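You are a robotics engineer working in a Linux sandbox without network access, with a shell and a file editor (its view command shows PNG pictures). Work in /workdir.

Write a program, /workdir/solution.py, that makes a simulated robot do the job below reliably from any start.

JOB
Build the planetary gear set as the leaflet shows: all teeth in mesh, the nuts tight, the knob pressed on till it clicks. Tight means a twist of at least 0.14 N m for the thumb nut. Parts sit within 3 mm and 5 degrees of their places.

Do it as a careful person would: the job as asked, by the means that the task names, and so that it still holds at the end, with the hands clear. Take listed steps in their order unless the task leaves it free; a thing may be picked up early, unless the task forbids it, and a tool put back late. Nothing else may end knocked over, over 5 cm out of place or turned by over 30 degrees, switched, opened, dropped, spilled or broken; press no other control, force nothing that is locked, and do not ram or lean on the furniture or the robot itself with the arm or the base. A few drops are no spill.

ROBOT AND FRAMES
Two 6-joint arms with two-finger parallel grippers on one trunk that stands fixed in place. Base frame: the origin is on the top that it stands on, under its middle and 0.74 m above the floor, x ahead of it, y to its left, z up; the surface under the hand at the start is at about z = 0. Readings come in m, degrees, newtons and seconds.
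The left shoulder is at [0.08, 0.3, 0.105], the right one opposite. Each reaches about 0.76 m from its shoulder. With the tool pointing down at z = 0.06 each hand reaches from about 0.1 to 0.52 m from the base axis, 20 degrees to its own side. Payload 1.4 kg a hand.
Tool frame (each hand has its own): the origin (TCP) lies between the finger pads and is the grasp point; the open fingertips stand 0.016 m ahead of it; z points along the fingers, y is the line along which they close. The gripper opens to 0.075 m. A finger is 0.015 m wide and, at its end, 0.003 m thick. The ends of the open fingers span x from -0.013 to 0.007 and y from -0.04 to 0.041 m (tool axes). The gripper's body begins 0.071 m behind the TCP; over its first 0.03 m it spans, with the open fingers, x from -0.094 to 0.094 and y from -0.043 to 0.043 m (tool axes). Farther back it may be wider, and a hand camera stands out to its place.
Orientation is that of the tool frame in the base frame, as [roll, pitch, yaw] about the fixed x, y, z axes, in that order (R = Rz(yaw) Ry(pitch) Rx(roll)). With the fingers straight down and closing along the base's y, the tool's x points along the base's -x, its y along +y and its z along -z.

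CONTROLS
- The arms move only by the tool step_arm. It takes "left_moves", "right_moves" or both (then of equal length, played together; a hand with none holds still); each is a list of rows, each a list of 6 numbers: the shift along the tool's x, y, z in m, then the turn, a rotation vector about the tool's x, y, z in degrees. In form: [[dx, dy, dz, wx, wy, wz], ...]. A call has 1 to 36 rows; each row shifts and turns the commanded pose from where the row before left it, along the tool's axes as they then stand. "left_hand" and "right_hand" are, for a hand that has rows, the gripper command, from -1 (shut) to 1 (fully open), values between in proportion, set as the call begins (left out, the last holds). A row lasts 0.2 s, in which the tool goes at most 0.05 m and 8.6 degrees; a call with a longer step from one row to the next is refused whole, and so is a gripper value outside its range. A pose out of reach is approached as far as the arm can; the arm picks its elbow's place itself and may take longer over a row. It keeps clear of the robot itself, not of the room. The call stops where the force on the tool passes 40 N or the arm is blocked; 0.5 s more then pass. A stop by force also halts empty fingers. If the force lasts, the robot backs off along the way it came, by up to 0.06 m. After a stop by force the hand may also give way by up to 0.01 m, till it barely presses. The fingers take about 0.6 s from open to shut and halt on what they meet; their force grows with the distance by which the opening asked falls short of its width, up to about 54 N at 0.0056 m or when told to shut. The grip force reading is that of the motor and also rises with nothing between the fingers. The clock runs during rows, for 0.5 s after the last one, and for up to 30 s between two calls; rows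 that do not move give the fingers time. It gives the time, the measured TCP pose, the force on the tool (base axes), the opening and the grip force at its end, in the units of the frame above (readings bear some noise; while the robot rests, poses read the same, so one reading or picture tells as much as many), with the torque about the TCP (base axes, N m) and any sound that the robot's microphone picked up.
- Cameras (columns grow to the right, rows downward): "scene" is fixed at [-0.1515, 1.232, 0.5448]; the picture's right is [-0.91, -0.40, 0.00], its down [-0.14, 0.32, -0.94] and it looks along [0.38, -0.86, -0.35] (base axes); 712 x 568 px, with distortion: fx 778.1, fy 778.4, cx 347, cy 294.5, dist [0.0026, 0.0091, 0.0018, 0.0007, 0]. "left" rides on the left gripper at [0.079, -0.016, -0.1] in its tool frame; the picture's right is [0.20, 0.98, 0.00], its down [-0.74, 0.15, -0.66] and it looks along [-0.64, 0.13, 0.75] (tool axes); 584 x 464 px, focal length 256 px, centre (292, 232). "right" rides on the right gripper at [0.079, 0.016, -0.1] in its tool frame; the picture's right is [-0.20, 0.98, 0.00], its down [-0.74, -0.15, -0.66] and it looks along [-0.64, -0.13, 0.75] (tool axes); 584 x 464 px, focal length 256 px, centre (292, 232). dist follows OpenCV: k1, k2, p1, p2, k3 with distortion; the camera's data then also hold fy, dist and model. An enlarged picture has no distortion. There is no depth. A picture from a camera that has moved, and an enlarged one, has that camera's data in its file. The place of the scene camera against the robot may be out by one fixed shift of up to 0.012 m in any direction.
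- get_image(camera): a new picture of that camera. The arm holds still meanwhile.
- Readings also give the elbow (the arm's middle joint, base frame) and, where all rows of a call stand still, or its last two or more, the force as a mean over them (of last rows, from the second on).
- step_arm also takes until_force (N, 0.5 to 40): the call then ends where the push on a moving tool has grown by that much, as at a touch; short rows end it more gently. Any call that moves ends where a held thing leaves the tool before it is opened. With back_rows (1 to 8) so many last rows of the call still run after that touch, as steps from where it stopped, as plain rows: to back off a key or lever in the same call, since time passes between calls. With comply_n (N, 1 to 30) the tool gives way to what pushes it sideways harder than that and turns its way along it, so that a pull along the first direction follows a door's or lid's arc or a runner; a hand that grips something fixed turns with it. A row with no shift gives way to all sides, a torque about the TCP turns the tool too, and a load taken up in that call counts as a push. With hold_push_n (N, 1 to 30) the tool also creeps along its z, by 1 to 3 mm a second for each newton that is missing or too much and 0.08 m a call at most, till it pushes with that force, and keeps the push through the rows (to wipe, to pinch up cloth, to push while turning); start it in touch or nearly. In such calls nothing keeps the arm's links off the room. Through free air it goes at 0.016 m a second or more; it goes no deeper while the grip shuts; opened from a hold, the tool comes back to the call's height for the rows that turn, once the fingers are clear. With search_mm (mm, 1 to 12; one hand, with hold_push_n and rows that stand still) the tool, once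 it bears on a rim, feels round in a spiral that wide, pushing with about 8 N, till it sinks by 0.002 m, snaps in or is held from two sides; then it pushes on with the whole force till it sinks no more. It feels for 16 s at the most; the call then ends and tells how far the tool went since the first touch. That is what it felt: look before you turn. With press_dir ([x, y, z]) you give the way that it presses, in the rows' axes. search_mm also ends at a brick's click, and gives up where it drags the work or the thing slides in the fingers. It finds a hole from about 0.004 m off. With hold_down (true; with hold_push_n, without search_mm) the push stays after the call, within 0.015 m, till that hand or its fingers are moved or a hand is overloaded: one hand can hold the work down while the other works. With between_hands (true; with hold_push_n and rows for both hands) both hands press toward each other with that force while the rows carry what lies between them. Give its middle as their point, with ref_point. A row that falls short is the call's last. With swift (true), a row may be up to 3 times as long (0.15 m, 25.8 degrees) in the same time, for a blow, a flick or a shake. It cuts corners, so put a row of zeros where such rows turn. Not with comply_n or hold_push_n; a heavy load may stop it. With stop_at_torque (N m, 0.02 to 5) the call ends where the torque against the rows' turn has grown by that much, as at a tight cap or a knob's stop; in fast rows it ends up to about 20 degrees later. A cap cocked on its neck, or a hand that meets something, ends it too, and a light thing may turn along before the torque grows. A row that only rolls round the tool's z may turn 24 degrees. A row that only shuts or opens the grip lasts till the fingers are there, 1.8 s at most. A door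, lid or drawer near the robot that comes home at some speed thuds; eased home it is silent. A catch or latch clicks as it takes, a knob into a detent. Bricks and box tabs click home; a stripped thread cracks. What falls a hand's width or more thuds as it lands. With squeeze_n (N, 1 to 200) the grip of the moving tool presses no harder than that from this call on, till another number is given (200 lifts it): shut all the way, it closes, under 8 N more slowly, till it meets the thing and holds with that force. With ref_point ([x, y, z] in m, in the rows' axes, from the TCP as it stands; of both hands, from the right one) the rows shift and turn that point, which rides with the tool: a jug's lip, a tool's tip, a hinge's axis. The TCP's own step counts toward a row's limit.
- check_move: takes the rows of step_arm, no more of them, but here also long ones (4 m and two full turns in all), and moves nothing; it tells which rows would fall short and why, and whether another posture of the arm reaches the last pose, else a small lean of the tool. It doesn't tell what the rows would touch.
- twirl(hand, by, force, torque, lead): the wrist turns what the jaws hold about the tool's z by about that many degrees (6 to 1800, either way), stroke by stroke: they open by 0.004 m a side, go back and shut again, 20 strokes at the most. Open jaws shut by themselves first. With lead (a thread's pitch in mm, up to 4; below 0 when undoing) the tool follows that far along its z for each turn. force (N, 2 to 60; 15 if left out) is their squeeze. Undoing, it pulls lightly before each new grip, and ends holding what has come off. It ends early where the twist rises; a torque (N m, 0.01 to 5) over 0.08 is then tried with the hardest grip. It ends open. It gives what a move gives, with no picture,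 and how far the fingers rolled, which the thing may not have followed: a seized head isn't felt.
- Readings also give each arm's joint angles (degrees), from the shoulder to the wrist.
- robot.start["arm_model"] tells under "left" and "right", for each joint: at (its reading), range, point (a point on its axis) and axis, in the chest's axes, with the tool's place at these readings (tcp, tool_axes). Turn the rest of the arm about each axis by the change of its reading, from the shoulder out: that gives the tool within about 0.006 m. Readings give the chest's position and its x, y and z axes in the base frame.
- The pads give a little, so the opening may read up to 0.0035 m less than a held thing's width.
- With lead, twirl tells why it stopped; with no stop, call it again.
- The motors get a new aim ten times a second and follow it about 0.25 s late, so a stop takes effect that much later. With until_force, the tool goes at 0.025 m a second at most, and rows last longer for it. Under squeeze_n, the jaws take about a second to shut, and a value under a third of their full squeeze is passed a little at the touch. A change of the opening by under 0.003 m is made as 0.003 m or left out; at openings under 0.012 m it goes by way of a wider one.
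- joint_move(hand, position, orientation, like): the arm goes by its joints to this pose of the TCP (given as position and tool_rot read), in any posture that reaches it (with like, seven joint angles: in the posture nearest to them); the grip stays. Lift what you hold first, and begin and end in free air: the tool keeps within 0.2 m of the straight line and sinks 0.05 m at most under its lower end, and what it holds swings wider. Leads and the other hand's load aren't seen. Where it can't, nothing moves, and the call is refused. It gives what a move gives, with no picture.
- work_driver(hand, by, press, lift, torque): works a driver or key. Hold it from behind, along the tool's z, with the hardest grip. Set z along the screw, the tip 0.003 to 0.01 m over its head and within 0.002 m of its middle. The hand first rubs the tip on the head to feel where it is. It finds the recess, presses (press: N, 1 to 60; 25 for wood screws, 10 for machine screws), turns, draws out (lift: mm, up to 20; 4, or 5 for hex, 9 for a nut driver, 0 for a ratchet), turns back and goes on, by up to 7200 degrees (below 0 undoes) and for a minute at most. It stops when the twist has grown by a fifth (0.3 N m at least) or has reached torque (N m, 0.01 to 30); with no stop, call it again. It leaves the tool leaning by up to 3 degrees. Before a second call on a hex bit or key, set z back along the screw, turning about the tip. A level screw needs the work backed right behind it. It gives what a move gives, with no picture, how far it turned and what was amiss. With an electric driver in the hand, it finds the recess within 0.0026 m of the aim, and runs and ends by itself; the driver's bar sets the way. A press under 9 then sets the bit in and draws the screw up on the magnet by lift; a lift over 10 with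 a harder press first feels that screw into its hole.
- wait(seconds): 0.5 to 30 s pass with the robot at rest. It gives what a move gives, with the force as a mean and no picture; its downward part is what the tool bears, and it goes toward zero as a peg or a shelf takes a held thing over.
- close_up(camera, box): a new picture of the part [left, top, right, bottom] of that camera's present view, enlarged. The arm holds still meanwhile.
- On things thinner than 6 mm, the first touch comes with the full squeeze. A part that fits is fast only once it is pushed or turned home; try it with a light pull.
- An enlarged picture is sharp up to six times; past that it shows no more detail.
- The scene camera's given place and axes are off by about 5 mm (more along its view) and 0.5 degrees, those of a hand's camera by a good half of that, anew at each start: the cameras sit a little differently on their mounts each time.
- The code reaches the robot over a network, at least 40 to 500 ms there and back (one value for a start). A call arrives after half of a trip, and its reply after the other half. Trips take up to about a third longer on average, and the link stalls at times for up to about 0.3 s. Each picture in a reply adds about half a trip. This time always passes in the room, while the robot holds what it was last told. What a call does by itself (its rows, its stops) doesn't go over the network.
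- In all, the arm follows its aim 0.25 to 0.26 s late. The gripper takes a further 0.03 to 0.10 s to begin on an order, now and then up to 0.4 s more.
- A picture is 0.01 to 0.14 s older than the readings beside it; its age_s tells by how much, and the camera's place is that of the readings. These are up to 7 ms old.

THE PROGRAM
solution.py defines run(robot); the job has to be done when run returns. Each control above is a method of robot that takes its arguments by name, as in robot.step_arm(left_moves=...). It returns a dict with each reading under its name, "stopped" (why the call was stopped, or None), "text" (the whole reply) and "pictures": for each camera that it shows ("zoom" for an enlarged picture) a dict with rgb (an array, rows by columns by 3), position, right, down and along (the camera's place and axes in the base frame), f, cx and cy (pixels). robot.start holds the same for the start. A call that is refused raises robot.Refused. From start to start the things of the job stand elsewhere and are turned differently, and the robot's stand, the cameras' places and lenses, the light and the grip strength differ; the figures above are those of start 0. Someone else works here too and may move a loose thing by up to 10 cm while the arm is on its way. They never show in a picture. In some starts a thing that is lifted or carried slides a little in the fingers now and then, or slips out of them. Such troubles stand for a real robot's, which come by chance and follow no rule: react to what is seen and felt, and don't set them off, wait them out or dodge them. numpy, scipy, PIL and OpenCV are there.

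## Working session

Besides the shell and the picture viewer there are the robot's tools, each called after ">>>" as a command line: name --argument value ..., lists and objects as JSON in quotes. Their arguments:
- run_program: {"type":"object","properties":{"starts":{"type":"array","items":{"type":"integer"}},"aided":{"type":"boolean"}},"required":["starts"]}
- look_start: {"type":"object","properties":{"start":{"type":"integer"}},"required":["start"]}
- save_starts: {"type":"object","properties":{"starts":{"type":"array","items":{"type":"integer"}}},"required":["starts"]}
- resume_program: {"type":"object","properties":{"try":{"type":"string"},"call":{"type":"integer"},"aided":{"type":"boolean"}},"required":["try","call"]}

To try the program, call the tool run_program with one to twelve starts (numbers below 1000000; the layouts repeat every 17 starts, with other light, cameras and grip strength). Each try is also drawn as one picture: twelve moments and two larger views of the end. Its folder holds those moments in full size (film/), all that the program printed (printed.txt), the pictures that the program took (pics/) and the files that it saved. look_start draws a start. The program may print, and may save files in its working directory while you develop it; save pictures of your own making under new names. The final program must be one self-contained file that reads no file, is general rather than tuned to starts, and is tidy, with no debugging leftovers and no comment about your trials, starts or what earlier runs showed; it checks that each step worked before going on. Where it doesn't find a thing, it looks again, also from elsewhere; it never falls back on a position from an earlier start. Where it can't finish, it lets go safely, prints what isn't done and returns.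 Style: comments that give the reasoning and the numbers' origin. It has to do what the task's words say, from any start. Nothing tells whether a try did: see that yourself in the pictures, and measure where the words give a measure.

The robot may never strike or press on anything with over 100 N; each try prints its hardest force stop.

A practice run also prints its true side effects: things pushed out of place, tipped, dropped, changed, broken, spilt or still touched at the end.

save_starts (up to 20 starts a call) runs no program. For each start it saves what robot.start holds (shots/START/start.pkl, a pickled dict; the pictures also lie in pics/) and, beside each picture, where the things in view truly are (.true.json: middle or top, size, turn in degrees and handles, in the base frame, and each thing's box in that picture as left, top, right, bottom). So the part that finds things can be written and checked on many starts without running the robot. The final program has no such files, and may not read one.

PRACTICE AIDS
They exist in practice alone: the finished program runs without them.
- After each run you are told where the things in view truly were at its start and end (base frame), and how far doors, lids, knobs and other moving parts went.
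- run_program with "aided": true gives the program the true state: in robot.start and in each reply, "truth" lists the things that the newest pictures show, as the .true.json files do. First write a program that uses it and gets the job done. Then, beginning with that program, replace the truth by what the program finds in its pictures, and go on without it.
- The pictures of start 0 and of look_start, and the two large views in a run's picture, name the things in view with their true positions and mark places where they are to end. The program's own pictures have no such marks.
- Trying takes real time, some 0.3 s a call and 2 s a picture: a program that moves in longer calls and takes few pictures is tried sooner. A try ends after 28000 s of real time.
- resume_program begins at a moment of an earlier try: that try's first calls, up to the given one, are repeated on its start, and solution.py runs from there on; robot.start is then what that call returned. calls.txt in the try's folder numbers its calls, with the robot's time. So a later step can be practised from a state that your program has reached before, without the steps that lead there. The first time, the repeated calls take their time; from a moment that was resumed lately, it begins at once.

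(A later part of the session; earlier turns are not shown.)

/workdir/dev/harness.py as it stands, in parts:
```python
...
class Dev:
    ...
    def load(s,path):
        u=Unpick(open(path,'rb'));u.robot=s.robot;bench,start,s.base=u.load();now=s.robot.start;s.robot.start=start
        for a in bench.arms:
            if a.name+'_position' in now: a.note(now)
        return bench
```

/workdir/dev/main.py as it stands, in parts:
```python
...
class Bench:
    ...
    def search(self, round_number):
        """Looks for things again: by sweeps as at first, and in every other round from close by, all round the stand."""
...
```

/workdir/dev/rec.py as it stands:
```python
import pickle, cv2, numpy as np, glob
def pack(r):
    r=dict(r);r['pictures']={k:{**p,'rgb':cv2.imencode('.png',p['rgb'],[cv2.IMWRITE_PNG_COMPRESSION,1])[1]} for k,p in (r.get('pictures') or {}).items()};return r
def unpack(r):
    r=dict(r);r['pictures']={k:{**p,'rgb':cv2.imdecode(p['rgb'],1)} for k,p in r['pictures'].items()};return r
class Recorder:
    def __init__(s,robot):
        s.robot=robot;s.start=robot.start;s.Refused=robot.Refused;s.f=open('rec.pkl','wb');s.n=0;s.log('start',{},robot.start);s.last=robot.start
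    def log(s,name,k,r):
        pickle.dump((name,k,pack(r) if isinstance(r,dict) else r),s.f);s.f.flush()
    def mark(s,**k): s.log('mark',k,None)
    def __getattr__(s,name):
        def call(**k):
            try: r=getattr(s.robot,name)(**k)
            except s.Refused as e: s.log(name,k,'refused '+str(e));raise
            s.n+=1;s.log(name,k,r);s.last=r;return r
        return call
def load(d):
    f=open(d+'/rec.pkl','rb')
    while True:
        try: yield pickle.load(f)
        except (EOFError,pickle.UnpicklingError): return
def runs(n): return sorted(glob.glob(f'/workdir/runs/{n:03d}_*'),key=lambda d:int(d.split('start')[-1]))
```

```bash
cd /workdir/dev; cat src/70_handle.py
```

```text
# ---------------------------------------------------------------- picking up and putting down


class Grip:
    """How a part is held: its width there, the fingertips' height over its foot, and the sites (x, y, yaw) on it.

    Each site serves again after each of so many equal turns about the part's axis.
    """

    def __init__(self, width, height, sites=((0, 0, 0),), turns=24):
        self.width, self.height, self.sites = width, height, sites
        self.turns = np.arange(turns) * TAU / turns

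    def holds(self, tilt):
        """The tool's poses in the part's frame. A tilted hand stands on one corner of its fingertips."""
        corner, behind = (0.0075, 0.0068) if tilt >= 0 else (-0.006, -0.0068)
        tool = shift(-behind * (1 - abs(tilt) / rad(60)), 0, 0) @ turn(1, np.pi - tilt) @ shift(-corner, 0, -TIP)
        return [standing(x, y, self.height, yaw) @ tool for x, y, yaw in self.sites]


# Gears are held by their hubs, the ring by its wall, the carrier by an arm, and the long spacer above a planet's hub.
GRIPS = {
    SHORT: Grip(0.016, 0.0015),
    BEARING: Grip(0.022, 0.001),
    PLANET: Grip(0.029, 0.014),
    SUN: Grip(0.018, 0.02),
    RING: Grip(0.013, 0.0025, [(0.0612, 0, TAU / 4), (0.0612, 0, -TAU / 4)]),
    LONG: Grip(0.0146, 0.0185),
    CARRIER: Grip(0.022, 0.001, [(0, 0.03, TAU / 4), (0, 0.03, -TAU / 4)], 3),
    NUT: Grip(0.026, 0.004),
    KNOB: Grip(0.042, 0.030),
}
HOOKS = {RING: (-0.046, 0, 0.008), CARRIER: (0, 0, 0.004)}  # where the shut fingertips go to drag them
PLAY = 0.012  # how much wider than a part the fingers stand when they come down round it
RELEASE = 0.005  # and when they let it go on the stand
LOOK = 0.055  # height from which a part on the table is looked at; above all loose parts
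ENTRY = POST_TOP + 0.012  # height of a part's foot on its way over the posts
CLEAR = 0.103  # above everything on the stand, the knob included
# Tilting the hand lengthens its reach, but takes the camera down: past 30 degrees it sees the stand too flat.
MOUNT_TILTS = rad([0, 10, 20, 30])
TILTS = rad([0, 10, 20, 30, -15, 40, -25, 45, 50, 55])
HEADINGS = rad(np.arange(0, 360, 15))


def raised(tool, height, slant=0.5):
    """The tool lifted by this height, and drawn back against its tilt, which spares reach."""
    return shift(*-slant * height * tool[:2, 2], height) @ tool


def stations(room, poses, hold, heights, slant, least, enough, spare=rad(5)):
    """Yields those poses of a part that the hand can serve, with a gap of at least least at all these heights.

    The best come first: with a gap of enough, the wrist near its middle and the elbow bent.
    """
    found = []
    for pose in poses:
        path = [room.arm.joints(raised(pose @ hold, height, slant), spare) for height in heights]
        if all(q is not None for q in path):
            gap = enough
            for q in path:
                gap = room.gap(q, gap) if gap > least else gap
            if gap > least:
                found.append((0.3 * abs(path[0][5]) - 1.5 * min(path[-1][2], rad(55)) - 3 * gap / enough, pose, path))
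    for _, pose, path in sorted(found, key=lambda station: station[0]):
        if room.allows([tucked(path[-1]), path[-1], path[0]]):
            yield pose


def some(found, count=1):
    return list(itertools.islice(found, count))


def turned(shape, pose):
    return [pose @ turn(2, angle) for angle in GRIPS[shape].turns]


def girth(thing):
    """A thing's width where the fingers take it. A fallen part is taken by its waist."""
    return 2 * thing.shape.radius + 0.001 if thing.fallen else GRIPS[thing.shape].width


def table_stations(bench, arm, thing, hold, poses, least=0.003, spare=rad(5)):
    room = bench.room(arm, girth(thing) + PLAY, without=thing)
    return stations(room, poses, hold, (0, 0.02, LOOK), 0.5, least, 0.015, spare)


def stand_stations(bench, shape, hold, seat, least=0.001, spare=rad(6)):
    room = bench.room(bench.builder, GRIPS[shape].width + RELEASE)
    heights = np.linspace(0, ENTRY - seat[2, 3], 4)
    return some(stations(room, turned(shape, bench.stand @ seat), hold, heights, 0, least, 0.006, spare))


def sight(bench, arm, thing, search):
    """Corrects a loose part's pose from an enlarged picture.

    If it isn't there as charted, it may be of another kind or have fallen over; else the surroundings are looked over.
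    """
    shape, fallen = thing.shape, thing.fallen
    doubt = leeway(shape, 0.01, 0.1) if fallen else np.multiply(leeway(shape, 0.01, 0.01), (1, 1, 0.3, 1, 1, 1))
    for _ in range(2):
        picture = photograph(arm, surroundings(shape, thing.pose, search + 0.002))
        fit = (fit_any_turn if search > 0.005 else Fit)(picture, shape, thing.pose, doubt, bench.cover(arm), search)
        LOG('sight', shape.name, (fit.pose[:3, 3] - thing.pose[:3, 3]) * 1e3, 'z', fit.pose[2, 3] * 1e3, fit=fit)
        if fit.quality > PRESENT and abs(fit.pose[2, 3] - thing.pose[2, 3]) < 0.015:
            thing.pose = fit.pose if fallen else levelled(fit.pose)
            return
        search += 0.01
    fit, thing.votes = identify(bench.blobs(picture), thing), {}
    rise(arm)
    if fit:
        thing.add(fit.shape, fit.pose, 10)
        if lean_of(fit.pose) > rad(45):
            thing.pose = fit.pose
    else:
        thing.misses += 1
        bench.look_round(thing.place)
    raise Trouble("the %s is not as it was seen" % shape.name)


def first_search(bench, arm, thing):
    """How far off a part may have been charted: that grows with the range, and the helper is less well calibrated."""
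    return 0.015 + 0.05 * max(0, norm(thing.place - arm.base) - 0.45) + 0.01 * (arm is not bench.builder)


def inspect(arm):
    """Finds how the load lies in the fingers; it may have slid."""
    load = arm.load
    picture = photograph(arm, surroundings(load.shape, arm.pose @ load.pose, 0.008))
    guess = picture.tool @ load.pose
    fit = Fit(picture, load.shape, guess, leeway(load.shape, 0.001, 0.01), search=0.002)
    slid = fit_any_turn(picture, load.shape, guess, leeway(load.shape, 0.004, 0.1), search=0.007)
    LOG('held', load.shape.name, ((inv(picture.tool) @ fit.pose)[:3, 3] - load.pose[:3, 3]) * 1e3, 'lean', np.degrees(lean_of(fit.pose)), 'slid', slid.quality, ((inv(picture.tool) @ slid.pose)[:3, 3] - load.pose[:3, 3]) * 1e3, np.degrees(lean_of(slid.pose)), fit=fit)
    if slid.quality > fit.quality + 0.08:
        fit = slid
    if fit.quality < PRESENT:
        raise Trouble("the %s lies badly in the fingers" % load.shape.name)
    load.pose = inv(picture.tool) @ fit.pose


def pick(bench, arm, thing, hold, pose):
    """Takes a thing off the table, with this hold on it as if it stood at pose."""
    shape, width = thing.shape, girth(thing)
    LOG('==== pick', shape.name, arm.name, thing.place * 1e3, 'r', norm(thing.place - arm.base), 'tilt', np.degrees(np.pi - lean_of(pose @ hold)))
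    bench.reach(arm, raised(pose @ hold, LOOK), width + PLAY)
    over = Body((shape.solids, pose)).top - Body(*hand_groups(pose @ hold, width)[:2]).bottom + 0.005
    for search, height in ((first_search(bench, arm, thing), over), (0.003, 0)):
        sight(bench, arm, thing, search)
        spin = yaw_of(inv(thing.pose) @ pose)
        pose = thing.pose @ turn(2, spin - wrap(spin, shape.period) if shape is CARRIER else spin)
        on_table = shift(0, 0, -Body((shape.solids, pose)).bottom) @ pose
        if height and not some(table_stations(bench, arm, thing, hold, [on_table], -0.002, 0)):
            raise Trouble("the %s has to be taken another way" % shape.name)
        arm.glide(raised(pose @ hold, height))
    arm.settle(pose @ hold, 0.001, 0.001, 3)
    LOG('at grasp', (arm.pose[:3, 3] - (pose @ hold)[:3, 3]) * 1e3, arm.force)
    if norm((arm.pose - pose @ hold)[:3, 3]) > 0.005:
        raise Trouble("the fingers do not get down round the %s" % shape.name)
    arm.grip(0)
    LOG('closed', arm.width * 1e3, (arm.pose[:3, 3] - (pose @ hold)[:3, 3]) * 1e3, arm.force)
    if not -0.0045 < arm.width - width < 0.002:  # the pads give by up to 3.5 mm
        arm.grip(width + PLAY)
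        raise Trouble("the fingers did not close on the %s as they should" % shape.name)
    arm.load = Thing(shape, inv(arm.pose) @ thing.pose)
    arm.load.pose[1, 3] = inv(hold)[1, 3]  # the fingers have drawn it to their middle
    arm.load.origin = thing.pose
    bench.loose.remove(thing)
    bench.stale = True
    arm.glide(raised(arm.pose, LOOK))
    inspect(arm)


def put_down(bench, arm, pose):
    """Stands the load on the table, feeling for its top."""
    load = arm.load
    LOG('==== put down', load.shape.name, pose[:3, 3] * 1e3)
    bench.reach(arm, raised(pose @ inv(load.pose), LOOK))
    with contextlib.suppress(Trouble):
        inspect(arm)
    arm.glide(raised(pose @ inv(load.pose), 0.012))
    arm.settle(raised(pose @ inv(load.pose), 0.012), 0.003, 0.003, 2)
    arm.sink(0.03)
    arm.ease()
    thing, arm.load = Thing(load.shape, pose), None
    thing.add(load.shape, arm.pose @ load.pose, 10)
    bench.loose.append(thing)
    arm.grip(arm.width + 0.002 + PLAY)
    arm.glide(raised(arm.pose, LOOK))


def rise(arm):
    """Draws the hand up till it and its load are clear of the work, or as far as it can: straight up if possible."""
    lowest = act(arm.pose, [(0, 0, TIP)] + ([arm.load.pose[:3, 3]] if arm.load else []))[:, 2].min()
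    for share, slant in itertools.product((1, 0.6, 0.3), (0, 0.5, 1.5)):
        path = arm.line_to(raised(arm.pose, share * (CLEAR - lowest), slant))
        if lowest < CLEAR - 0.003 and all(q is not None for q in path):
            arm.follow(path, 0.015, 1)
            return


# ---------------------------------------------------------------- getting a part within easy reach


def grasps(bench, arm, things, tilt, holds, tried):
    """Ways (arm, thing, hold, pose) to take one of these things at this tilt, unless that failed before."""
    for thing, hold in itertools.product(sorted(things, key=lambda thing: norm(thing.place - arm.base)), holds):
        key = arm.name, *thing.place.round(2), tilt
        if key not in tried:
            for pose in some(table_stations(bench, arm, thing, hold, turned(thing.shape, standing(*thing.place, 0, yaw_of(thing.pose))))):
                yield key, (arm, thing, hold, pose)


def staging(bench, arm, thing, hold, mounting, lean=0.0):
    """A pose on bare wood, apart from everything, where this arm can put the thing and the builder can take it."""
    places = bench.builder.base + grid(0.44, 0.02)
    reach, radius = norm(places - bench.builder.base, axis=1), thing.shape.radius
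    footprint = np.vstack([circle(radius + 0.02, 12), circle(radius / 2, 6)])
    fit = (bench.table.shares(places[:, None] + footprint)[..., 0].min(1) > 0.6) & (reach > 0.17) & (reach < 0.5)
    for other in bench.around() + [Thing(STAND, bench.stand)]:
        fit &= norm(places - other.place, axis=1) > radius + other.shape.radius + 0.025
    cost = np.abs(reach - 0.3) + 0.6 * np.abs(norm(places - arm.base, axis=1) - 0.3) + 0.2 * norm(places - thing.place, axis=1)
    for place in places[fit][np.argsort(cost[fit])][:120:3]:
        poses = [standing(*place, 0, yaw) @ thing.shape.lying(lean) for yaw in HEADINGS]
        for pose in some(table_stations(bench, arm, thing, hold, poses, 0.008), 2):
            there = [Thing(thing.shape, levelled(pose))]
            if any(next(grasps(bench, bench.builder, there, tilt, holds, ()), None) for tilt, holds in mounting):
                return pose
    return None


def relay(bench, things, mounting, tried):
    """Moves one of these things to where the builder can take it with a mounting hold; tells whether it could."""
    helper = bench.other(bench.builder)
    for arm in bench.arms:
        bench.park(arm)
    choices = sorted(itertools.product(TILTS, bench.arms), key=lambda choice: abs(choice[0]) + rad(15) * (choice[1] is helper))
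    for tilt, arm in choices:
        for key, (_, thing, hold, pose) in grasps(bench, arm, things, tilt, GRIPS[things[0].shape].holds(tilt), tried):
            if bench.stale:
                bench.table, bench.stale = TableMap(), False
                bench.notice(bench.sweep(bench.builder))
                return True
            spot = staging(bench, arm, thing, hold, mounting)
            if spot is not None:
                tried.add(key)
                pick(bench, arm, thing, hold, pose)
                # The spot was planned for the hold, whereas the load's frame goes with its teeth.
                put_down(bench, arm, spot @ turn(2, yaw_of(hold @ arm.load.pose)))
                return True
    return False


def stand_up(bench, thing, mounting, tried):
    """Turns a fallen part toward upright, taking it with the hand tilted one way and putting it down tilted the other.

    That turns it by 90 degrees at most. Short of its tipping point it rights itself; a part on its head takes two turns.
    Tells whether it could.
    """
    shape, lean, waist = thing.shape, lean_of(thing.pose), act(thing.pose, (0, 0, thing.shape.waist))
    lying, tipping = shape.lying(lean), np.arctan2(norm(shape.solids[0].corners[0, :2]), shape.waist)
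    headings = HEADINGS if lean > rad(160) else [bearing_of(thing.pose[:2, 2])]
    poses = [standing(*waist[:2], 0, heading) @ lying for heading in headings]
    grip = Grip(girth(thing), max(0.001, act(lying, (0, 0, shape.waist))[2] - 0.008), [(0, 0, 0), (0, 0, np.pi)])
    for goal in [0, 0.3 * tipping, 0.6 * tipping, *rad(FALLS[shape])]:
        for arm, tilt in itertools.product(bench.arms, [*TILTS, rad(-30), rad(-35)]):
            for hold in (inv(lying) @ hold for hold in grip.holds(tilt)):
                key, tool = (arm.name, *thing.place.round(2), tilt), shape.lying(goal) @ hold
                if key in tried or Body(*hand_groups(tool, grip.width)).bottom < -0.002 or Body((PALM + CAMERA, tool)).bottom < 0.008:
                    continue
                for pose in some(table_stations(bench, arm, thing, hold, poses)):
                    spot = staging(bench, arm, thing, hold, mounting, goal)
                    if spot is not None:
                        tried.add(key)
                        LOG('==== stand up', shape.name, np.degrees([lean, goal, tilt]))
                        pick(bench, arm, thing, hold, pose)
                        put_down(bench, arm, spot @ turn(2, yaw_of(hold @ arm.load.pose)))
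                        return True
    return False


def rake(bench, thing, tried):
    """Drags the ring or the carrier from too far out, or too near an arm's foot, for any grasp; tells whether it could.

    The shut fingers reach farthest on their side, with the camera out of the table's way. They hook the ring
    inside its wall and the carrier in its hole.
    """
    arm, hook = min(bench.arms, key=lambda arm: norm(arm.base - thing.place)), HOOKS.get(thing.shape)
    reach = norm(thing.place - arm.base)
    bearing = bearing_of(thing.place - arm.base) + np.pi * (reach < 0.2)
    if hook is None or 0.2 < reach < 0.55:
        return False
    for pull, tilt, swerve, roll in itertools.product((0.1, 0.06, 0.03), rad([25, 45, 50, 55, 60, 64]), rad([0, 25, -25]), (1, -1)):
        key, pose = (*thing.place.round(2), tilt), standing(*thing.place, 0, bearing)
        hold = hand_pose(hook, 0, tilt) @ turn(2, roll * TAU / 4) @ shift(0, 0, -TIP)
        way = polar(-pull, bearing + swerve)
        room = bench.room(arm, 0, Thing(thing.shape, inv(hold) @ inv(pose) @ thing.pose), thing)
        poses = [shift(*share * way, 0) @ pose for share in np.linspace(0, 1, 5)]
        if key not in tried and all(some(stations(room, [pose], hold, (0, 0.02, LOOK), 0.8, 0.003, 0.01, rad(0.5))) for pose in poses):
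            break
    else:
        return False
    tried.add(key)
    LOG('==== rake', thing.shape.name, thing.place * 1e3, pull, np.degrees([tilt, swerve]), roll)
    bench.reach(arm, raised(pose @ hold, LOOK, 0.8), 0)
    for search, height in ((first_search(bench, arm, thing), 0.02), (0.004, 0.012)):
        sight(bench, arm, thing, search)
        tool = standing(*thing.pose[:3, 3], bearing) @ hold
        arm.glide(raised(tool, height, 0))
    arm.settle(raised(tool, 0.012, 0), 0.002, 0.003, 3)
    arm.sink(0.012)
    start = arm.pose
    arm.glide(shift(*way, 0) @ start, 0.008)
    LOG('raked', (arm.pose[:3, 3] - start[:3, 3]) * 1e3, arm.force)
    thing.pose, thing.votes, bench.stale = shift(*way, 0) @ thing.pose, {}, True
    arm.ease()
    rise(arm)
    bench.look_round(thing.place)
    return True


def make_way(bench, thing, tried):
    """Moves the nearest neighbour, on the robot's side if there is one, away from a thing that can't be got at."""
    toward = (bench.builder.base - thing.place) / norm(bench.builder.base - thing.place)
    for other in sorted(bench.around(thing), key=lambda other: norm(other.place - thing.place - 0.08 * toward))[:3]:
        mounting = [(tilt, GRIPS[other.shape].holds(tilt)) for tilt in MOUNT_TILTS]
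        if norm(other.place - thing.place) < 0.3 and other.weight > 0.1 and not other.fallen and relay(bench, [other], mounting, tried):
            return True
    return False


def fetch(bench, shape, mounting, tried):
    """One move toward having a part in the builder's hand. Mounting lists the holds that will do, by their tilt."""
    bench.park(bench.other(bench.builder))
    things = bench.spare(shape)
    if any(stand_up(bench, thing, mounting, tried) for thing in things if thing.fallen):
        return
    upright = [thing for thing in things if not thing.fallen]
    if upright and upright[0].misses < 2 + len(tried) % 2:
        for tilt, holds in mounting:
            for key, way in grasps(bench, bench.builder, upright, tilt, holds, tried):
                tried.add(key)
                pick(bench, *way)
                return
        if relay(bench, upright, mounting, tried) or any(rake(bench, thing, tried) for thing in upright):
            return
    if things and (bench.weed() or any(make_way(bench, thing, tried) for thing in things if thing.misses < 2)):
        return
    bench.search(sum(key[0] == "search" for key in tried))
    tried.add(("search", len(tried)))


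def hoe(bench, thing):
    """Drags a far thing in with the ring, which hangs from the level hand like a hoe's blade."""
    arm, ring = bench.builder, bench.builder.load
    held = bearing_of(inv(ring.pose)[:2, 3])
    # The blade's edge is the lowest point of the ring's top face; its x points up and its z toward the robot.
    edge = inv(ring.pose @ standing(*polar(-RING.radius, held), RING.height, held))
    room = bench.room(arm, arm.width, ring, thing)

    def at(bearing, lean, back, height):
        behind = standing(*thing.pose[:3, 3], bearing) @ shift(thing.shape.radius + 0.008 - back, 0, 0.004 + height)
        return behind @ turn(1, -TAU / 4 - lean) @ edge

    ways = itertools.product((0.14, 0.1, 0.07), rad([0, 10, -10, 20, -20]), rad([0, 4, 8, 12]))
    for pull, swerve, lean in ways:
        way = bearing_of(thing.place - arm.base) + swerve, lean
        path = [arm.joints(at(*way, back, height), rad(1)) for height in (0, 0.04) for back in np.linspace(-0.008, pull + 0.03, 8)]
        if all(q is not None and room.gap(q) > 0.003 for q in path):
            break
    else:
        raise Trouble("the %s is out of reach" % thing.shape.name)
    LOG('==== hoe', thing.shape.name, thing.place * 1e3, pull, np.degrees([swerve, lean]))
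    over = thing.shape.height + 0.008
    bench.reach(arm, at(*way, pull, max(over, 0.03)))
    inspect(arm)
    sight(bench, arm, thing, first_search(bench, arm, thing))
    arm.glide(at(*way, 0.05, over))
    arm.glide(at(*way, 0, over))
    arm.settle(at(*way, 0, 0), 0.003, 0.0015)
    LOG('behind', (arm.pose - at(*way, 0, 0))[:3, 3] * 1e3, arm.force)
    for back in np.linspace(0, pull, 5)[1:]:
        arm.glide(at(*way, back, 0), 0.008)
        LOG('  drag', (arm.pose - at(*way, back, 0))[:3, 3] * 1e3, arm.force)
    arm.glide(at(*way, pull - 0.01, 0.05))
    thing.pose, thing.votes, bench.stale = shift(*polar(0.008 - pull, way[0]), 0) @ thing.pose, {}, True
    put_down(bench, arm, ring.origin)
    bench.look_round(thing.place + polar(0.03, way[0]))
```

```bash
cd /workdir/dev; cat src/80_build.py; cat sol_full.py drive.py
```

```text
# ---------------------------------------------------------------- building

NUT_START, NUT_SEAT, PITCH = 0.071, 0.064, 0.00125  # a nut's foot where its thread begins and ends
NUT_OPENING = 0.038


def rock(arm, radius):
    """Rocks the load by half a tooth either way and leads it round a small circle, so that it finds its way in."""
    start, pivot = arm.pose, shift(*(arm.pose @ arm.load.pose)[:3, 3])
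    swing, path = min(0.25, 0.004 / arm.load.shape.radius), []
    for phase in np.linspace(0, 2 * TAU, 17)[1:]:
        aside = shift(*polar(radius * (phase < 2 * TAU), phase), 0)
        path.append(arm.joints(aside @ pivot @ turn(2, swing * np.sin(0.75 * phase)) @ inv(pivot) @ start, rad(-2)))
    arm.follow(path, 0.004, 2)


def work_down(arm, stand, goal, enough):
    """Lowers the load toward the height goal, rocking it where it is held up; tells whether it got below enough."""
    def height():
        return (inv(stand) @ arm.pose @ arm.load.pose)[2, 3]

    for radius in (0, 0.0012, 0.0022, 0.0022):
        if radius:
            rock(arm, radius)
            LOG('  rocked', radius * 1e3, height() * 1e3, arm.force)
        if arm.force[2] < 3 or not radius:
            arm.sink(height() - goal)
        if height() < enough:
            return True
    return False


def see_on_stand(bench, arm, shape, pose, margin=0.008):
    picture = photograph(arm, surroundings(shape, pose, margin))
    cover = [group for group in bench.cover(arm) if norm(group[1][:3, 3] - pose[:3, 3]) > 0.012 or group[0] is not shape.solids]
    fit = fit_any_turn(picture, shape, pose, leeway(shape, 0.002, 0.01), cover, 0.003)
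    LOG('seen', shape.name, to_vector(inv(pose) @ fit.pose)[:3] * 1e3, 'z', fit.pose[2, 3] * 1e3, fit=fit)
    return fit


def meshed(bench, stand, seat):
    """The ring's seat, turned by half a tooth at most so that its gaps lie over the planets' teeth.

    With the posts a third of a turn apart, that is where 38 ring turns less 14 planet turns make half a turn.
    """
    fits = [see_on_stand(bench, bench.builder, PLANET, stand @ thing.pose) for thing in bench.built if thing.shape is PLANET]
    phase = np.angle(sum(fit.quality ** 2 * fit.count * np.exp(14j * yaw_of(inv(stand) @ fit.pose)) for fit in fits))
    LOG('mesh', np.degrees([wrap(14 * yaw_of(inv(stand) @ fit.pose) - phase) for fit in fits]), np.degrees(wrap(phase + np.pi - 38 * yaw_of(seat))))
    return seat @ turn(2, wrap((phase + np.pi) / 38 - yaw_of(seat), RING.period))


def mount(bench, seat, gates):
    """Brings the builder's load to its seat, and lets it go. Gates are the heights at which it can catch."""
    arm, shape, level = bench.builder, bench.builder.load.shape, seat[2, 3]
    poses = stand_stations(bench, shape, inv(arm.load.pose), seat, -0.003, rad(3))
    if not poses:
        raise Trouble("the %s can't be put on as it is held" % shape.name)
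    seat, stand = inv(bench.stand) @ poses[0], bench.stand

    def at(height):
        return stand @ shift(0, 0, height - level) @ seat @ inv(arm.load.pose)

    bench.reach(arm, at(ENTRY))
    stand = bench.view_stand(arm)
    inspect(arm)
    for gate in gates:
        goal = level if gate == gates[-1] else gate - 0.006
        for attempt in range(3):
            if (inv(stand) @ arm.pose @ arm.load.pose)[2, 3] > gate + 0.002 or attempt:
                if gate < POST_TOP - 0.015 or attempt:
                    arm.glide(at(gate + 0.008 + 0.004 * attempt), 0.01)
                    stand = bench.view_stand(arm)
                    inspect(arm)
                if shape is RING:
                    seat = meshed(bench, stand, seat)
                arm.settle(at(gate + 0.004), 0.0006, 0.0015)
            LOG('gate', gate * 1e3, (inv(stand @ seat) @ arm.pose @ arm.load.pose)[:3, 3] * 1e3 + (0, 0, level * 1e3), arm.force)
            done = work_down(arm, stand, goal, min(gate - 0.0035, goal + 0.003))
            arm.ease()
            if done:
                break
        else:
            raise Trouble("the %s does not go on" % shape.name)
    LOG('seat', level * 1e3, (inv(stand @ seat) @ arm.pose @ arm.load.pose)[:3, 3] * 1e3, arm.force, arm.torque * 100)
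    arm.load = None
    arm.grip(GRIPS[shape].width + RELEASE)
    arm.glide(shift(0, 0, max(ENTRY - level, shape.height + 0.008) - GRIPS[shape].height) @ arm.pose)


def seated(bench, shape, seat):
    """Whether a part of this kind is seen on its seat, from where the hand is or else from elsewhere."""
    arm = bench.builder
    for attempt in range(3):
        if attempt:
            bench.look_at(arm, (bench.stand @ seat)[:2, 3])
        stand = bench.view_stand(arm)
        fit = see_on_stand(bench, arm, shape, stand @ seat)
        found = inv(stand) @ fit.pose
        if fit.quality > PRESENT and norm(found[:3, 3] - seat[:3, 3]) < 0.003:
            bench.built.append(Thing(shape, standing(*seat[:3, 3], yaw_of(found))))
            return True
    return False


def recover(bench, trouble):
    """Gets the hands clear and empty after trouble, and finds what went astray."""
    for arm in bench.arms:
        lost = arm.load and arm.width < 0.004
        place = arm.pose[:2, 3]
        if lost:
            arm.load = None
        arm.ease()
        rise(arm)
        if arm.load:
            put_down(bench, arm, arm.load.origin)
        if lost:
            bench.look_round(place)
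    if isinstance(trouble, Astray):
        bench.find_stand()


def persist(bench, task, tries):
    """Repeats a task, with a recovery after any trouble, until it tells that it is done."""
    for _ in range(tries):
        try:
            if task():
                return
        except Trouble as trouble:
            print("Trying again:", trouble)
            LOG('TROUBLE', str(trouble))
            with contextlib.suppress(Trouble):
                recover(bench, trouble)
    raise Trouble("it did not work out in %d tries" % tries)


def gather(bench):
    """Brings in whatever lies beyond the fingers' reach, while the ring is still free to serve as a hoe."""
    tried = set()

    def task():
        far = [thing for shape in KIT if shape not in HOOKS for thing in bench.spare(shape)
               if thing.weight > 0.2 and min(norm(thing.place - arm.base) for arm in bench.arms) > 0.67]
        if far and bench.builder.load:
            hoe(bench, far[0])
        elif far:
            fetch(bench, RING, [(0.0, GRIPS[RING].holds(0.0))], tried)
        return not far

    with contextlib.suppress(Trouble):
        persist(bench, task, 12)
    recover(bench, None)


def install(bench, shape, seat, gates):
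    tried, unseen = set(), []

    def task():
        if not unseen and not bench.builder.load:
            mounting = [(tilt, [hold for hold in GRIPS[shape].holds(tilt) if stand_stations(bench, shape, hold, seat)])
                        for tilt in MOUNT_TILTS]
            fetch(bench, shape, mounting, tried)
        if bench.builder.load:
            unseen.append(seat)  # even a part that slips out on the way down may land on its seat
            mount(bench, seat, gates)
        if unseen:
            done = seated(bench, shape, seat)
            unseen.clear()
            return done
        return False

    persist(bench, task, 20)


def swing(bench, nut):
    """The longest turn that the hand can make round a nut: its hold, and its yaws, clockwise."""
    room, best = bench.room(bench.builder, NUT_OPENING), (0, None, [])
    yaws = bearing_of(nut[:2, 3] - bench.builder.base) - rad(np.arange(-150, 151, 7.5))
    for tilt in MOUNT_TILTS:
        hold = GRIPS[NUT].holds(tilt)[0]
        free = [bool(some(stations(room, [standing(*nut[:2, 3], NUT_SEAT, yaw)], hold, (0, 0.01), 0, 0.001, 0.002))) for yaw in yaws]
        for is_free, run in itertools.groupby(zip(free, yaws), key=lambda pair: pair[0]):
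            run = [yaw for _, yaw in run]
            best = max(best, (is_free * (len(run) - 10 * tilt), hold, run), key=lambda choice: choice[0])
        if len(best[2]) > 26:
            break
    if len(best[2]) < 4:
        raise Trouble("the hand has no room to turn the nut")
    return best[1:]


def screw(bench, thing):
    """Runs a nut down and tightens it, stroke by stroke; tells whether it is tight.

    Its twist grows to 0.2 N m within some 20 degrees of meeting the carrier, and steeply after that. The reading
    is good to 0.1 N m, so 0.35 N m read is safely over the 0.14 N m asked for.
    """
    arm, nut = bench.builder, bench.stand @ thing.pose
    hold, yaws = swing(bench, nut)
    LOG('==== screw', len(yaws) * 7.5, np.degrees(np.pi - lean_of(hold)))

    def at(yaw, height=0.0):
        return standing(*nut[:2, 3], nut[2, 3] + height, yaw) @ hold

    above = [yaw for yaw in yaws if arm.joints(at(yaw, 0.018), rad(3)) is not None]
    yaw = above[0] if above else yaws[0]
    bench.reach(arm, at(yaw, 0.018), NUT_OPENING)
    nut = bench.view_stand(arm) @ thing.pose
    arm.glide(at(yaw, 0.003))
    for _ in range(int(1.5 * (NUT_START - NUT_SEAT) / PITCH * TAU / (yaws[0] - yaws[-1])) + 3):
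        arm.follow([arm.joints(at(back, 0.001), rad(-2)) for back in yaws[::-1] if back >= yaw], rest=1)
        fit = see_on_stand(bench, arm, NUT, nut, 0.006)
        if fit.quality < PRESENT:
            raise Astray("the nut is not where it was")
        nut = levelled(fit.pose)
        thing.pose[2, 3] = nut[2, 3]
        arm.settle(at(yaws[0]), 0.001, 0.0015, 3)
        arm.grip(0)
        if arm.width < GRIPS[NUT].width - 0.004:
            arm.grip(NUT_OPENING)
            raise Trouble("the fingers missed the nut")
        # The stroke leans on the nut by a millimetre, so that its thread takes.
        stroke = [arm.joints(at(yaw, PITCH * (yaw - yaws[0]) / TAU - 0.001), rad(-2)) for yaw in yaws[1:]]
        try:
            stopped = arm.follow(stroke, expected="torque", stop_at_torque=0.15)
            LOG('stroke', stopped, np.degrees(wrap(yaw_of(arm.pose @ inv(hold)) - yaws[-1])), (arm.pose @ inv(hold) - nut)[:3, 3] * 1e3, arm.force, arm.torque * 100)
            tight = stopped and nut[2, 3] < NUT_SEAT + 0.003 and twist(arm, nut)
        finally:
            arm.grip(NUT_OPENING)
        yaw = yaws[0] + wrap(yaw_of(arm.pose @ inv(hold)) - yaws[0] + np.pi - 0.5) - np.pi + 0.5
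        if tight:
            fit = see_on_stand(bench, arm, NUT, nut, 0.006)
            thing.pose[2, 3] = NUT_SEAT
            rise(arm)
            return fit.quality > PRESENT and fit.pose[2, 3] < NUT_SEAT + 0.0025
    rise(arm)
    return False


def twist(arm, nut):
    """Turns the held nut on in small steps; tells whether the twist got to the full amount."""
    pivot = shift(*nut[:3, 3])
    for _ in range(12):
        q = arm.joints(pivot @ turn(2, rad(-3)) @ inv(pivot) @ arm.pose, rad(1))
        if q is None:
            break
        arm.follow([q], rest=2)
        LOG('  twist', arm.torque * 100, arm.force, arm.width * 1e3)
        if arm.torque[2] > 0.35:
            return True
    return False


def press(bench, thing):
    """Presses on the middle of the knob with the shut fingertips; tells whether it clicked."""
    arm, knob = bench.builder, bench.stand @ thing.pose
    room, tips = bench.room(arm, 0), Grip(0, KNOB.height + 0.002)
    ways = some((pose, hold) for tilt in TILTS for hold in tips.holds(tilt)
                for pose in stations(room, turned(KNOB, knob), hold, (0, 0.012), 0, 0.0005, 0.002))
    if not ways:
        raise Trouble("the knob is out of reach")
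    pose, hold = ways[0]
    bench.reach(arm, raised(pose @ hold, 0.012, 0), 0)
    fit = see_on_stand(bench, arm, KNOB, bench.view_stand(arm) @ thing.pose)
    if fit.quality < PRESENT:
        raise Astray("the knob is not where it was")
    tool = standing(*fit.pose[:3, 3], yaw_of(pose)) @ hold
    arm.settle(raised(tool, 0.003, 0), 0.001, 0.002)
    for _ in range(20):
        # Each leg adds 3 to 5 N, and sets the yielding wrist upright again. The robot itself stops at 40 N.
        stopped = arm.glide(raised(tool, arm.pose[2, 3] - tool[2, 3] - 0.005, 0), 0.003, 2, expected="force")
        LOG('  press', (arm.pose[:3, 3] - tool[:3, 3]) * 1e3, arm.force, arm.heard)
        if stopped or clicked(arm):
            break
    arm.ease()
    arm.glide(raised(tool, 0.012, 0), 0.005)
    return clicked(arm)


def clicked(arm):
    return "snap" in arm.heard or "click" in arm.heard


# The leaflet's steps: the part, its seats, the height of its foot there, and the heights at which it can catch
# on the way down (the top of a post, of a bearing, of the middle pin, of the planets' teeth, of the carrier, of the sun).
MIDDLE = np.zeros((1, 2))
STEPS = [
    (SHORT, POSTS, DISC_TOP, [POST_TOP]),
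    (BEARING, POSTS, 0.022, [POST_TOP]),
    (PLANET, POSTS, 0.022, [0.029]),
    (SUN, MIDDLE, 0.022, [PIN_TOP, 0.034]),
    (RING, MIDDLE, 0.022, [0.034]),
    (LONG, POSTS, 0.029, [POST_TOP]),
    (CARRIER, MIDDLE, 0.055, [POST_TOP]),
    (NUT, POSTS, NUT_START, [POST_TOP]),
    (KNOB, MIDDLE, 0.053, [0.063, 0.060]),
]


def build(bench, shape, places, level, gates):
    for place in places:
        bench.builder.heard = ""
        install(bench, shape, shift(*place, level), gates)
        thing = bench.built[-1]
        if shape is NUT:
            persist(bench, lambda: screw(bench, thing), 4)
        if shape is KNOB:
            persist(bench, lambda: clicked(bench.builder) or press(bench, thing), 4)


def withdraw(bench):
    """Puts down whatever is still held, and parks the arms."""
    with contextlib.suppress(Trouble):
        recover(bench, None)
    for arm in bench.arms:
        with contextlib.suppress(Trouble):
            bench.park(arm)


def run(robot):
    bench, steps = Bench(robot), list(STEPS)
    try:
        bench.survey()
        gather(bench)
        while steps:
            build(bench, *steps[0])
            steps.pop(0)
        print("The gear set is built: nuts tight, knob clicked on.")
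    except Trouble as trouble:
        print("Not done: %s (%s)." % (", ".join(step[0].name for step in steps), trouble))
    if bench.stand is not None:
        withdraw(bench)
import sys
sys.path.insert(0,'/workdir/dev')
from drive import *
def run(robot): go(robot,full=True)
"""Development driver: checkpoints before every part, optional shortcuts."""
from harness import *
from main import *
JOBS=[(sh,pl,lv,g,len(P)-k) for sh,P,lv,g in STEPS for k,pl in enumerate(P)]
def go(robot,state=None,full=False,until=19,first=None):
    D=Dev(robot);t0=time.time();cpu=time.process_time()
    try:
        if state: b=D.load(state)
        else: b=Bench(D.robot);b.survey();D.save(b);gather(b)
        try:
            if first: first(b,D)
            for k,(sh,pl,lv,g,count) in list(enumerate(JOBS))[len(b.built):until]:
                D.save(b);D.LOG('######## job',k,sh.name,'t',b.builder.reply.get('t'),'real',time.time()-t0)
                b.builder.heard='';install(b,sh,shift(*pl,lv),g);th=b.built[-1]
                if sh is NUT and full: persist(b,lambda:screw(b,th),4)
                if sh is KNOB: persist(b,lambda:clicked(b.builder) or press(b,th),4)
            print('done')
        except Trouble as e: print('FAILED at',k,sh.name,e)
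        withdraw(b)
    except Exception: print(traceback.format_exc()[-700:]);D.LOG(traceback.format_exc())
    print('calls',D.robot.n,'real %.0f cpu %.0f'%(time.time()-t0,time.process_time()-cpu))
```

```bash
cd /workdir; ls; ls shots | head -50 | tr '\n' ' '; ls runs/031_start36 | head -40 | tr '\n' ' '; cat dev/harness.py; cat dev/build.sh
```

```text
dev
pics
runs
shots
solution.py
start0
0 1 10 11 12 13 14 15 16 17 18 2 26 3 34 4 5 6 7 8 9 calls.txt film film.png fits log.txt pics printed.txt rec.pkl solution.py state144.pkl """Development harness: records calls, logs fits, saves checkpoints for resume_program."""
import sys,os,pickle,time,traceback,io
sys.path.insert(0,'/workdir/dev')
import numpy as np,cv2
import main
from rec import Recorder
from sv import draw
class Pick(pickle.Pickler):
    def persistent_id(s,o):
        if isinstance(o,Recorder): return 'robot'
        if isinstance(o,main.Shape) and getattr(main,NAMES.get(id(o),''),None) is o: return NAMES[id(o)]
NAMES={id(v):k for k,v in vars(main).items() if isinstance(v,main.Shape)}
class Unpick(pickle.Unpickler):
    def persistent_load(s,p): return s.robot if p=='robot' else getattr(main,p)
def fmt(w):
    if isinstance(w,np.ndarray): return np.array2string(w,precision=1,suppress_small=True,max_line_width=200)
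    if isinstance(w,(float,np.floating)): return '%.3g'%w
    return str(w)
class Dev:
    def __init__(s,robot):
        s.robot=Recorder(robot);s.log=open('log.txt','w');s.k=0;main.LOG=s.LOG;s.base=0;os.makedirs('fits',exist_ok=True);s.cpu=time.process_time()
    def LOG(s,*w,fit=None,picture=None):
        t='%d '%(s.robot.n+s.base)+' '.join(fmt(x) for x in w)
        if fit is not None or picture is not None:
            s.k+=1;name='fits/%03d_%s'%(s.k,str(w[0]).replace(' ','_'));im=None
            for f in (fit if isinstance(fit,list) else [fit] if fit is not None else []):
                im=draw(f,1,im);t+=' q%.2f n%d'%(f.quality,f.count)
                s.robot.mark(what='fit',tag=w,shape=f.shape.name,seen=f.seen,f=f.picture.f,centre=f.picture.centre,quality=f.quality,tool=f.picture.tool,camera=f.picture.camera,width=f.picture.width,k=s.k)
            cv2.imwrite(name+'.jpg',(picture.rgb if im is None else im)[:,:,::-1],[cv2.IMWRITE_JPEG_QUALITY,92]);t+=' #%d'%s.k
        print(t,file=s.log,flush=True)
    def save(s,bench,**more):
        n=s.robot.n+s.base
        if hasattr(bench,'pictures'): keep,bench.pictures=bench.pictures,[]
        Pick(open('state%d.pkl'%n,'wb')).dump((bench,s.robot.start,n));s.LOG('checkpoint',n)
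    def load(s,path):
        u=Unpick(open(path,'rb'));u.robot=s.robot;bench,start,s.base=u.load();now=s.robot.start;s.robot.start=start
        for a in bench.arms:
            if a.name+'_position' in now: a.note(now)
        return bench
cat /workdir/dev/src/*.py > /workdir/dev/main.py
```

```bash
cd /workdir; python3 - <<'E'
import json,glob,re
for s in range(17):
    seen={}
    for f in glob.glob(f'shots/{s}/pics/*.true.json')+glob.glob(f'shots/{s}/*.true.json'):
        d=json.load(open(f))
        items=d if isinstance(d,list) else d.get('things',d)
        for t in items:
            n=t.get('name','')
            if not re.search('spacer|bearing|gear$|nut|knob|carrier',n):
                seen[n]=t
    print(s,[(n[:22],[round(v,2) for v in (t.get('middle') or t.get('top'))],t.get('turn')) for n,t in seen.items()][:9])
E
```

```text
Traceback (most recent call last):
  File "<stdin>", line 11, in <module>
TypeError: 'NoneType' object is not iterable
```

```bash
cd /workdir; python3 - <<'E'
import json,glob,re
d=json.load(open(glob.glob('shots/2/pics/*scene*.true.json')[0]))
items=d if isinstance(d,list) else d.get('things',d)
for t in items[-4:]: print(json.dumps(t)[:400])
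for s in range(17):
    seen={}
    for f in glob.glob(f'shots/{s}/pics/*.true.json')+glob.glob(f'shots/{s}/*.true.json'):
        d=json.load(open(f))
        items=d if isinstance(d,list) else d.get('things',d)
        for t in items:
            n=t.get('name','')
            if not re.search('spacer|bearing|gear( \d)?$|nut|knob|carrier',n):
                seen[n]=t
    def pos(t):
        for k in t:
            if k not in('name','size','box') and isinstance(t[k],list) and len(t[k])==3: return [round(v,2) for v in t[k]]
    print(s,[(n[:22],pos(t),t.get('turn')) for n,t in seen.items()][:6])
E
```

```text
{"name": "sealed bearing", "centre": [0.466, -0.212, 0.004], "size": [0.022, 0.022, 0.007], "yaw": -83.0, "tilt": 0, "foot_top_z": [0.0, 0.007], "box": [428, 333, 443, 342]}
{"name": "planet gear", "centre": [0.304, -0.299, 0.011], "size": [0.047, 0.046, 0.022], "yaw": 65.0, "tilt": 0, "foot_top_z": [0.0, 0.022], "box": [297, 323, 328, 346]}
{"name": "long spacer", "centre": [0.452, -0.545, 0.013], "size": [0.015, 0.014, 0.026], "yaw": 131.0, "tilt": 0, "foot_top_z": [0.0, 0.026], "box": [316, 396, 329, 422]}
{"name": "carrier plate", "centre": [0.522, -0.678, 0.004], "size": [0.084, 0.076, 0.008], "yaw": 150.0, "tilt": 0, "foot_top_z": [0.0, 0.008], "box": [284, 453, 375, 499]}
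0 [('gear stand', [0.32, 0.09, 0.04], None)]
1 [('gear stand', [0.46, -0.31, 0.04], None)]
2 [('gear stand', [0.45, -0.38, 0.04], None)]
3 [('gear stand', [0.34, -0.43, 0.04], None)]
4 [('gear stand', [0.32, -0.18, 0.04], None)]
5 [('gear stand', [0.42, -0.27, 0.04], None)]
6 [('gear stand', [0.38, -0.3, 0.04], None)]
7 [('gear stand', [0.37, 0.2, 0.04], None)]
8 [('gear stand', [0.4, -0.39, 0.04], None)]
9 [('gear stand', [0.19, -0.41, 0.04], None)]
10 [('gear stand', [0.35, -0.33, 0.04], None)]
11 [('gear stand', [0.31, 0.16, 0.04], None)]
12 [('gear stand', [0.43, -0.29, 0.04], None)]
13 [('gear stand', [0.45, -0.33, 0.04], None)]
14 [('gear stand', [0.29, 0.07, 0.04], None)]
15 [('gear stand', [0.34, -0.25, 0.04], None)]
16 [('gear stand', [0.3, 0.06, 0.04], None)]<stdin>:12: SyntaxWarning: invalid escape sequence '\d'
```

View /workdir/runs/031_start36/film.png

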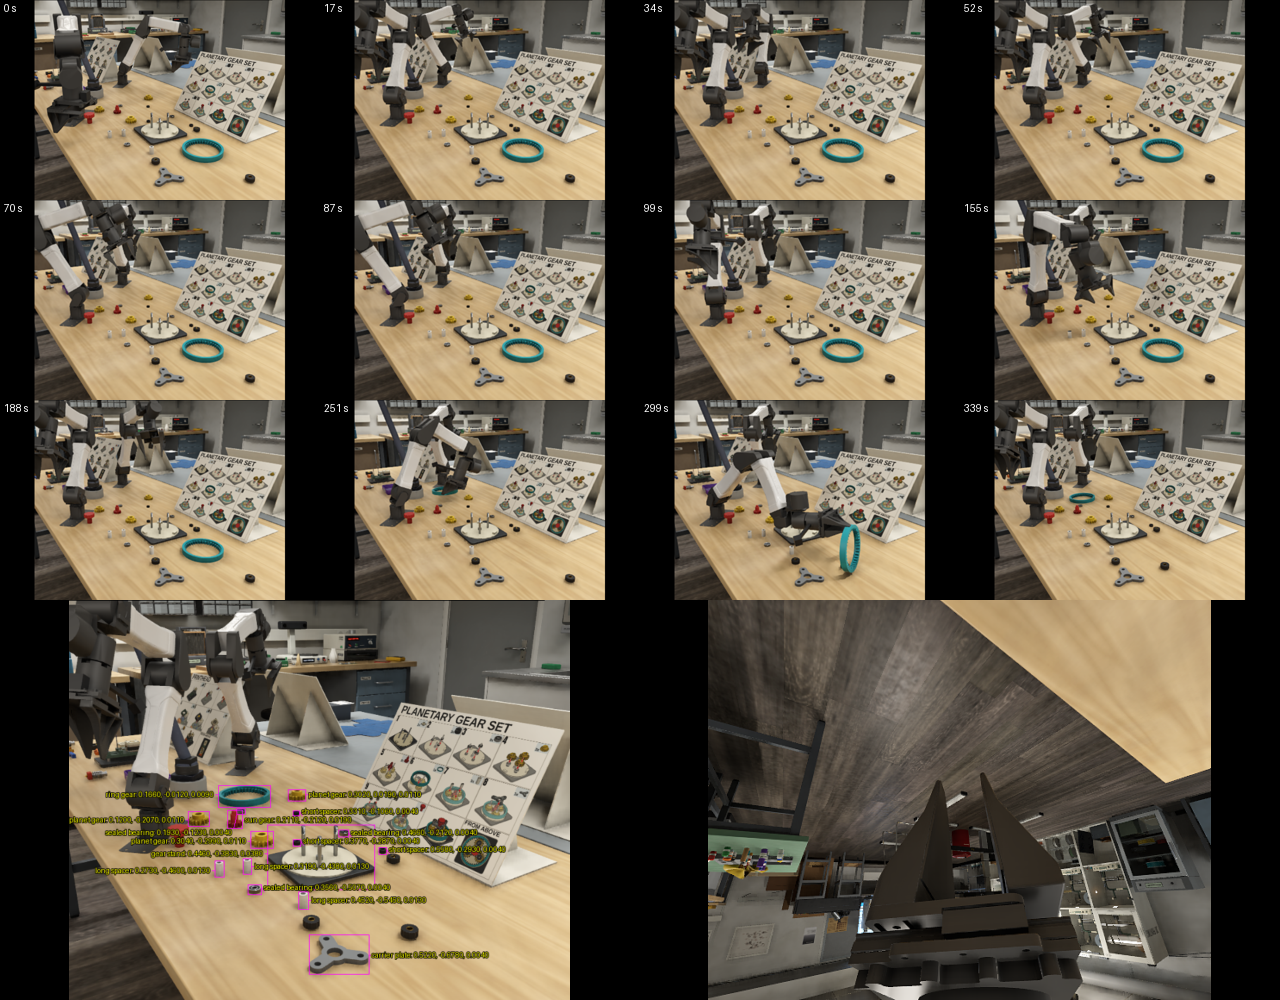

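```bash
cd /workdir; python3 - <<'E'
import json,glob,re
for s in range(17):
    seen={}
    for f in glob.glob(f'shots/{s}/pics/*.true.json')+glob.glob(f'shots/{s}/*.true.json')+[g for k in range(0,70,17) for g in glob.glob(f'runs/*_start{s+k}/pics/*.true.json')]:
        d=json.load(open(f))
        items=d if isinstance(d,list) else d.get('things',d)
        for t in items:
            n=t.get('name','')
            if 'leaflet' in n:
                seen[n]=t
    print(s,[(n[:14],[round(v,2) for v in t['centre']],t.get('yaw'),[round(v,2) for v in t['size']]) for n,t in seen.items()][:6])
E
grep -rn "PARKED" dev/src | wc -l
```

```text
0 []
1 []
2 []
3 []
4 []
5 []
6 []
7 []
8 []
9 []
10 []
11 []
12 []
13 []
14 []
15 []
16 []
8
```

```bash
cd /workdir; ls dev | tr '\n' ' '; python3 - <<'E'
import pickle
L=pickle.load(open('/workdir/dev/layouts.pkl','rb'))
print(type(L), len(L))
k=list(L)[0] if isinstance(L,dict) else 0
e=L[k]; print(type(e), (list(e)[:10] if isinstance(e,dict) else len(e)))
E
cat runs/031_start36/printed.txt | tail -20 | cut -c1-300
```

```text
__pycache__ a.png b.png base.py build.sh cal.pkl calib.pkl dims.py drift.py drive.py ed.py evalsv.py evs.py exp.py f0.txt f1.txt f2.txt fake.py fit0.py fk.sh harness.py hook.py k3.py kin.py kinerr.py kinerr2.py kinerr_g.py last.sh lay.py layouts.pkl ld.py m0.png m12.png m6.png main.py maps.pkl mklay.py mktruth.py mnt.py mont.py moved.py near.py old peek.py pics.py rec.py show.py sol_dev.py sol_full.py src standfit.py survey.py sv.py t.py t2.py t3.py topple.py truth.pkl <class 'dict'> 17
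<class 'dict'> ['stand', 'leaflet', 'things', 'table']
done
calls 201 real 371 cpu 74
```

```bash
cd /workdir; ls runs/031_start36/film | tr '\n' ' '; ls runs/031_start36/pics | head -60 | tr '\n' ' '; cat dev/show.py dev/peek.py dev/mont.py dev/ld.py
```

```text
00_0s.png 01_17s.png 02_34s.png 03_52s.png 04_70s.png 05_87s.png 06_99s.png 07_155s.png 08_188s.png 09_251s.png 10_299s.png 11_339s.png 000_left.json 000_left.png 000_right.json 000_right.png 000_scene.json 000_scene.png 001_zoom.json 001_zoom.png 003_zoom.json 003_zoom.png 008_zoom.json 008_zoom.png 009_zoom.json 009_zoom.png 011_zoom.json 011_zoom.png 012_zoom.json 012_zoom.png 014_zoom.json 014_zoom.png 015_zoom.json 015_zoom.png 018_zoom.json 018_zoom.png 019_zoom.json 019_zoom.png 021_zoom.json 021_zoom.png 022_zoom.json 022_zoom.png 025_zoom.json 025_zoom.png 026_zoom.json 026_zoom.png 028_zoom.json 028_zoom.png 029_zoom.json 029_zoom.png 031_zoom.json 031_zoom.png 032_zoom.json 032_zoom.png 035_zoom.json 035_zoom.png 037_zoom.json 037_zoom.png 039_zoom.json 039_zoom.png 040_zoom.json 040_zoom.png 042_zoom.json 042_zoom.png 043_zoom.json 043_zoom.png 046_zoom.json 046_zoom.png 047_zoom.json 047_zoom.png 049_zoom.json 049_zoom.png import sys,glob,cv2
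from mont import mont
d=glob.glob('/workdir/runs/*'+sys.argv[1])[-1] if not sys.argv[1].startswith('/') else sys.argv[1]
ks=[]
for a in sys.argv[2].split(','):
    ks+=list(range(int(a.split('-')[0]),int(a.split('-')[-1])+1))
ims=[]
for k in ks:
    for f in glob.glob(d+'/fits/%03d_*'%k):
        im=cv2.resize(cv2.imread(f)[:,:,::-1],(584,464));cv2.putText(im,f.split('/')[-1][:-4],(4,20),0,.7,(255,255,0),2);ims.append(im)
c=int(sys.argv[3]) if len(sys.argv)>3 else 3
mont(ims,'/workdir/dev/a.png',c,size=(min(584,1600//c),min(464,1271//c)),gain=1.4)
from ld import *
import glob
d=glob.glob('/workdir/runs/*'+sys.argv[1])[-1];lo,hi=int(sys.argv[2]),int(sys.argv[3]);n=0;want=sys.argv[4:] 
for name,k,r in load(d):
    if name=='start':
        R_=R();R_.start=r;arms={s:Arm(R_,s) for s in('left','right')} if 'left' in r['pictures'] else None;continue
    if name=='mark' or isinstance(r,str): continue
    n+=1
    if n>hi: break
    if name=='step_arm':
        s='left' if 'left_moves' in k else 'right';a=arms[s];p=forward(a.side,a.q)
        for row in k[s+'_moves']: p=p@to_pose(np.r_[row[:3],rad(row[3:])])
        a.note(r)
        if n>=lo: print(n,s,'t',r['t'],'rows',len(k[s+'_moves']),'pos',fmt(forward(a.side,a.q)[:3,3]*1e3),'miss',fmt((forward(a.side,a.q)-p)[:3,3]*1e3),'q',fmt(np.degrees(a.q).round()),'F',fmt(a.force),'w %.1f'%(a.width*1e3),r['stopped'] or '',r.get('heard') or '')
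    elif n>=lo:
        tr=r.get('truth') or [];tr=tr if isinstance(tr,list) else [x for v in tr.values() for x in (v if isinstance(v,list) else [v])]
        print(n,name,[{kk:vv for kk,vv in t.items() if kk not in('size','box','handles')} for t in tr if isinstance(t,dict) and any(w in str(t.get('name',t)) for w in want)])
import cv2,numpy as np
def mont(ims,path,cols=3,size=None,gain=1):
    ims=[cv2.resize(i,size or ims[0].shape[1::-1],interpolation=cv2.INTER_AREA) for i in ims]
    while len(ims)%cols: ims.append(np.zeros_like(ims[0]))
    m=np.vstack([np.hstack(ims[i:i+cols]) for i in range(0,len(ims),cols)])
    if gain!=1: m=(255*(m/255.)**(1/gain)).astype(np.uint8)
    cv2.imwrite(path,m[:,:,::-1])
from harness import *
from rec import *
from main import *
class R: pass
def bench(path):
    u=Unpick(open(path,'rb'));u.robot=R();b,start,n=u.load();u.robot.start=start;return b
if __name__=='__main__':
  b=bench('/workdir/runs/018_start14/state158.pkl');a=b.arms[0];n=0
  for name,k,r in load('/workdir/runs/018_start14'):
    if name in('mark','start'): continue
    n+=1
    if n in(155,173,174,175,197):
        a.note(r);T=inv(a.pose)@b.stand
        print(n,a.width,'posts tops in tool',[(act(T,[*p,POST_TOP])*1e3).round().tolist() for p in POSTS],'F',a.pose[:3,:3].T@a.force,'T',a.pose[:3,:3].T@a.torque)
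```

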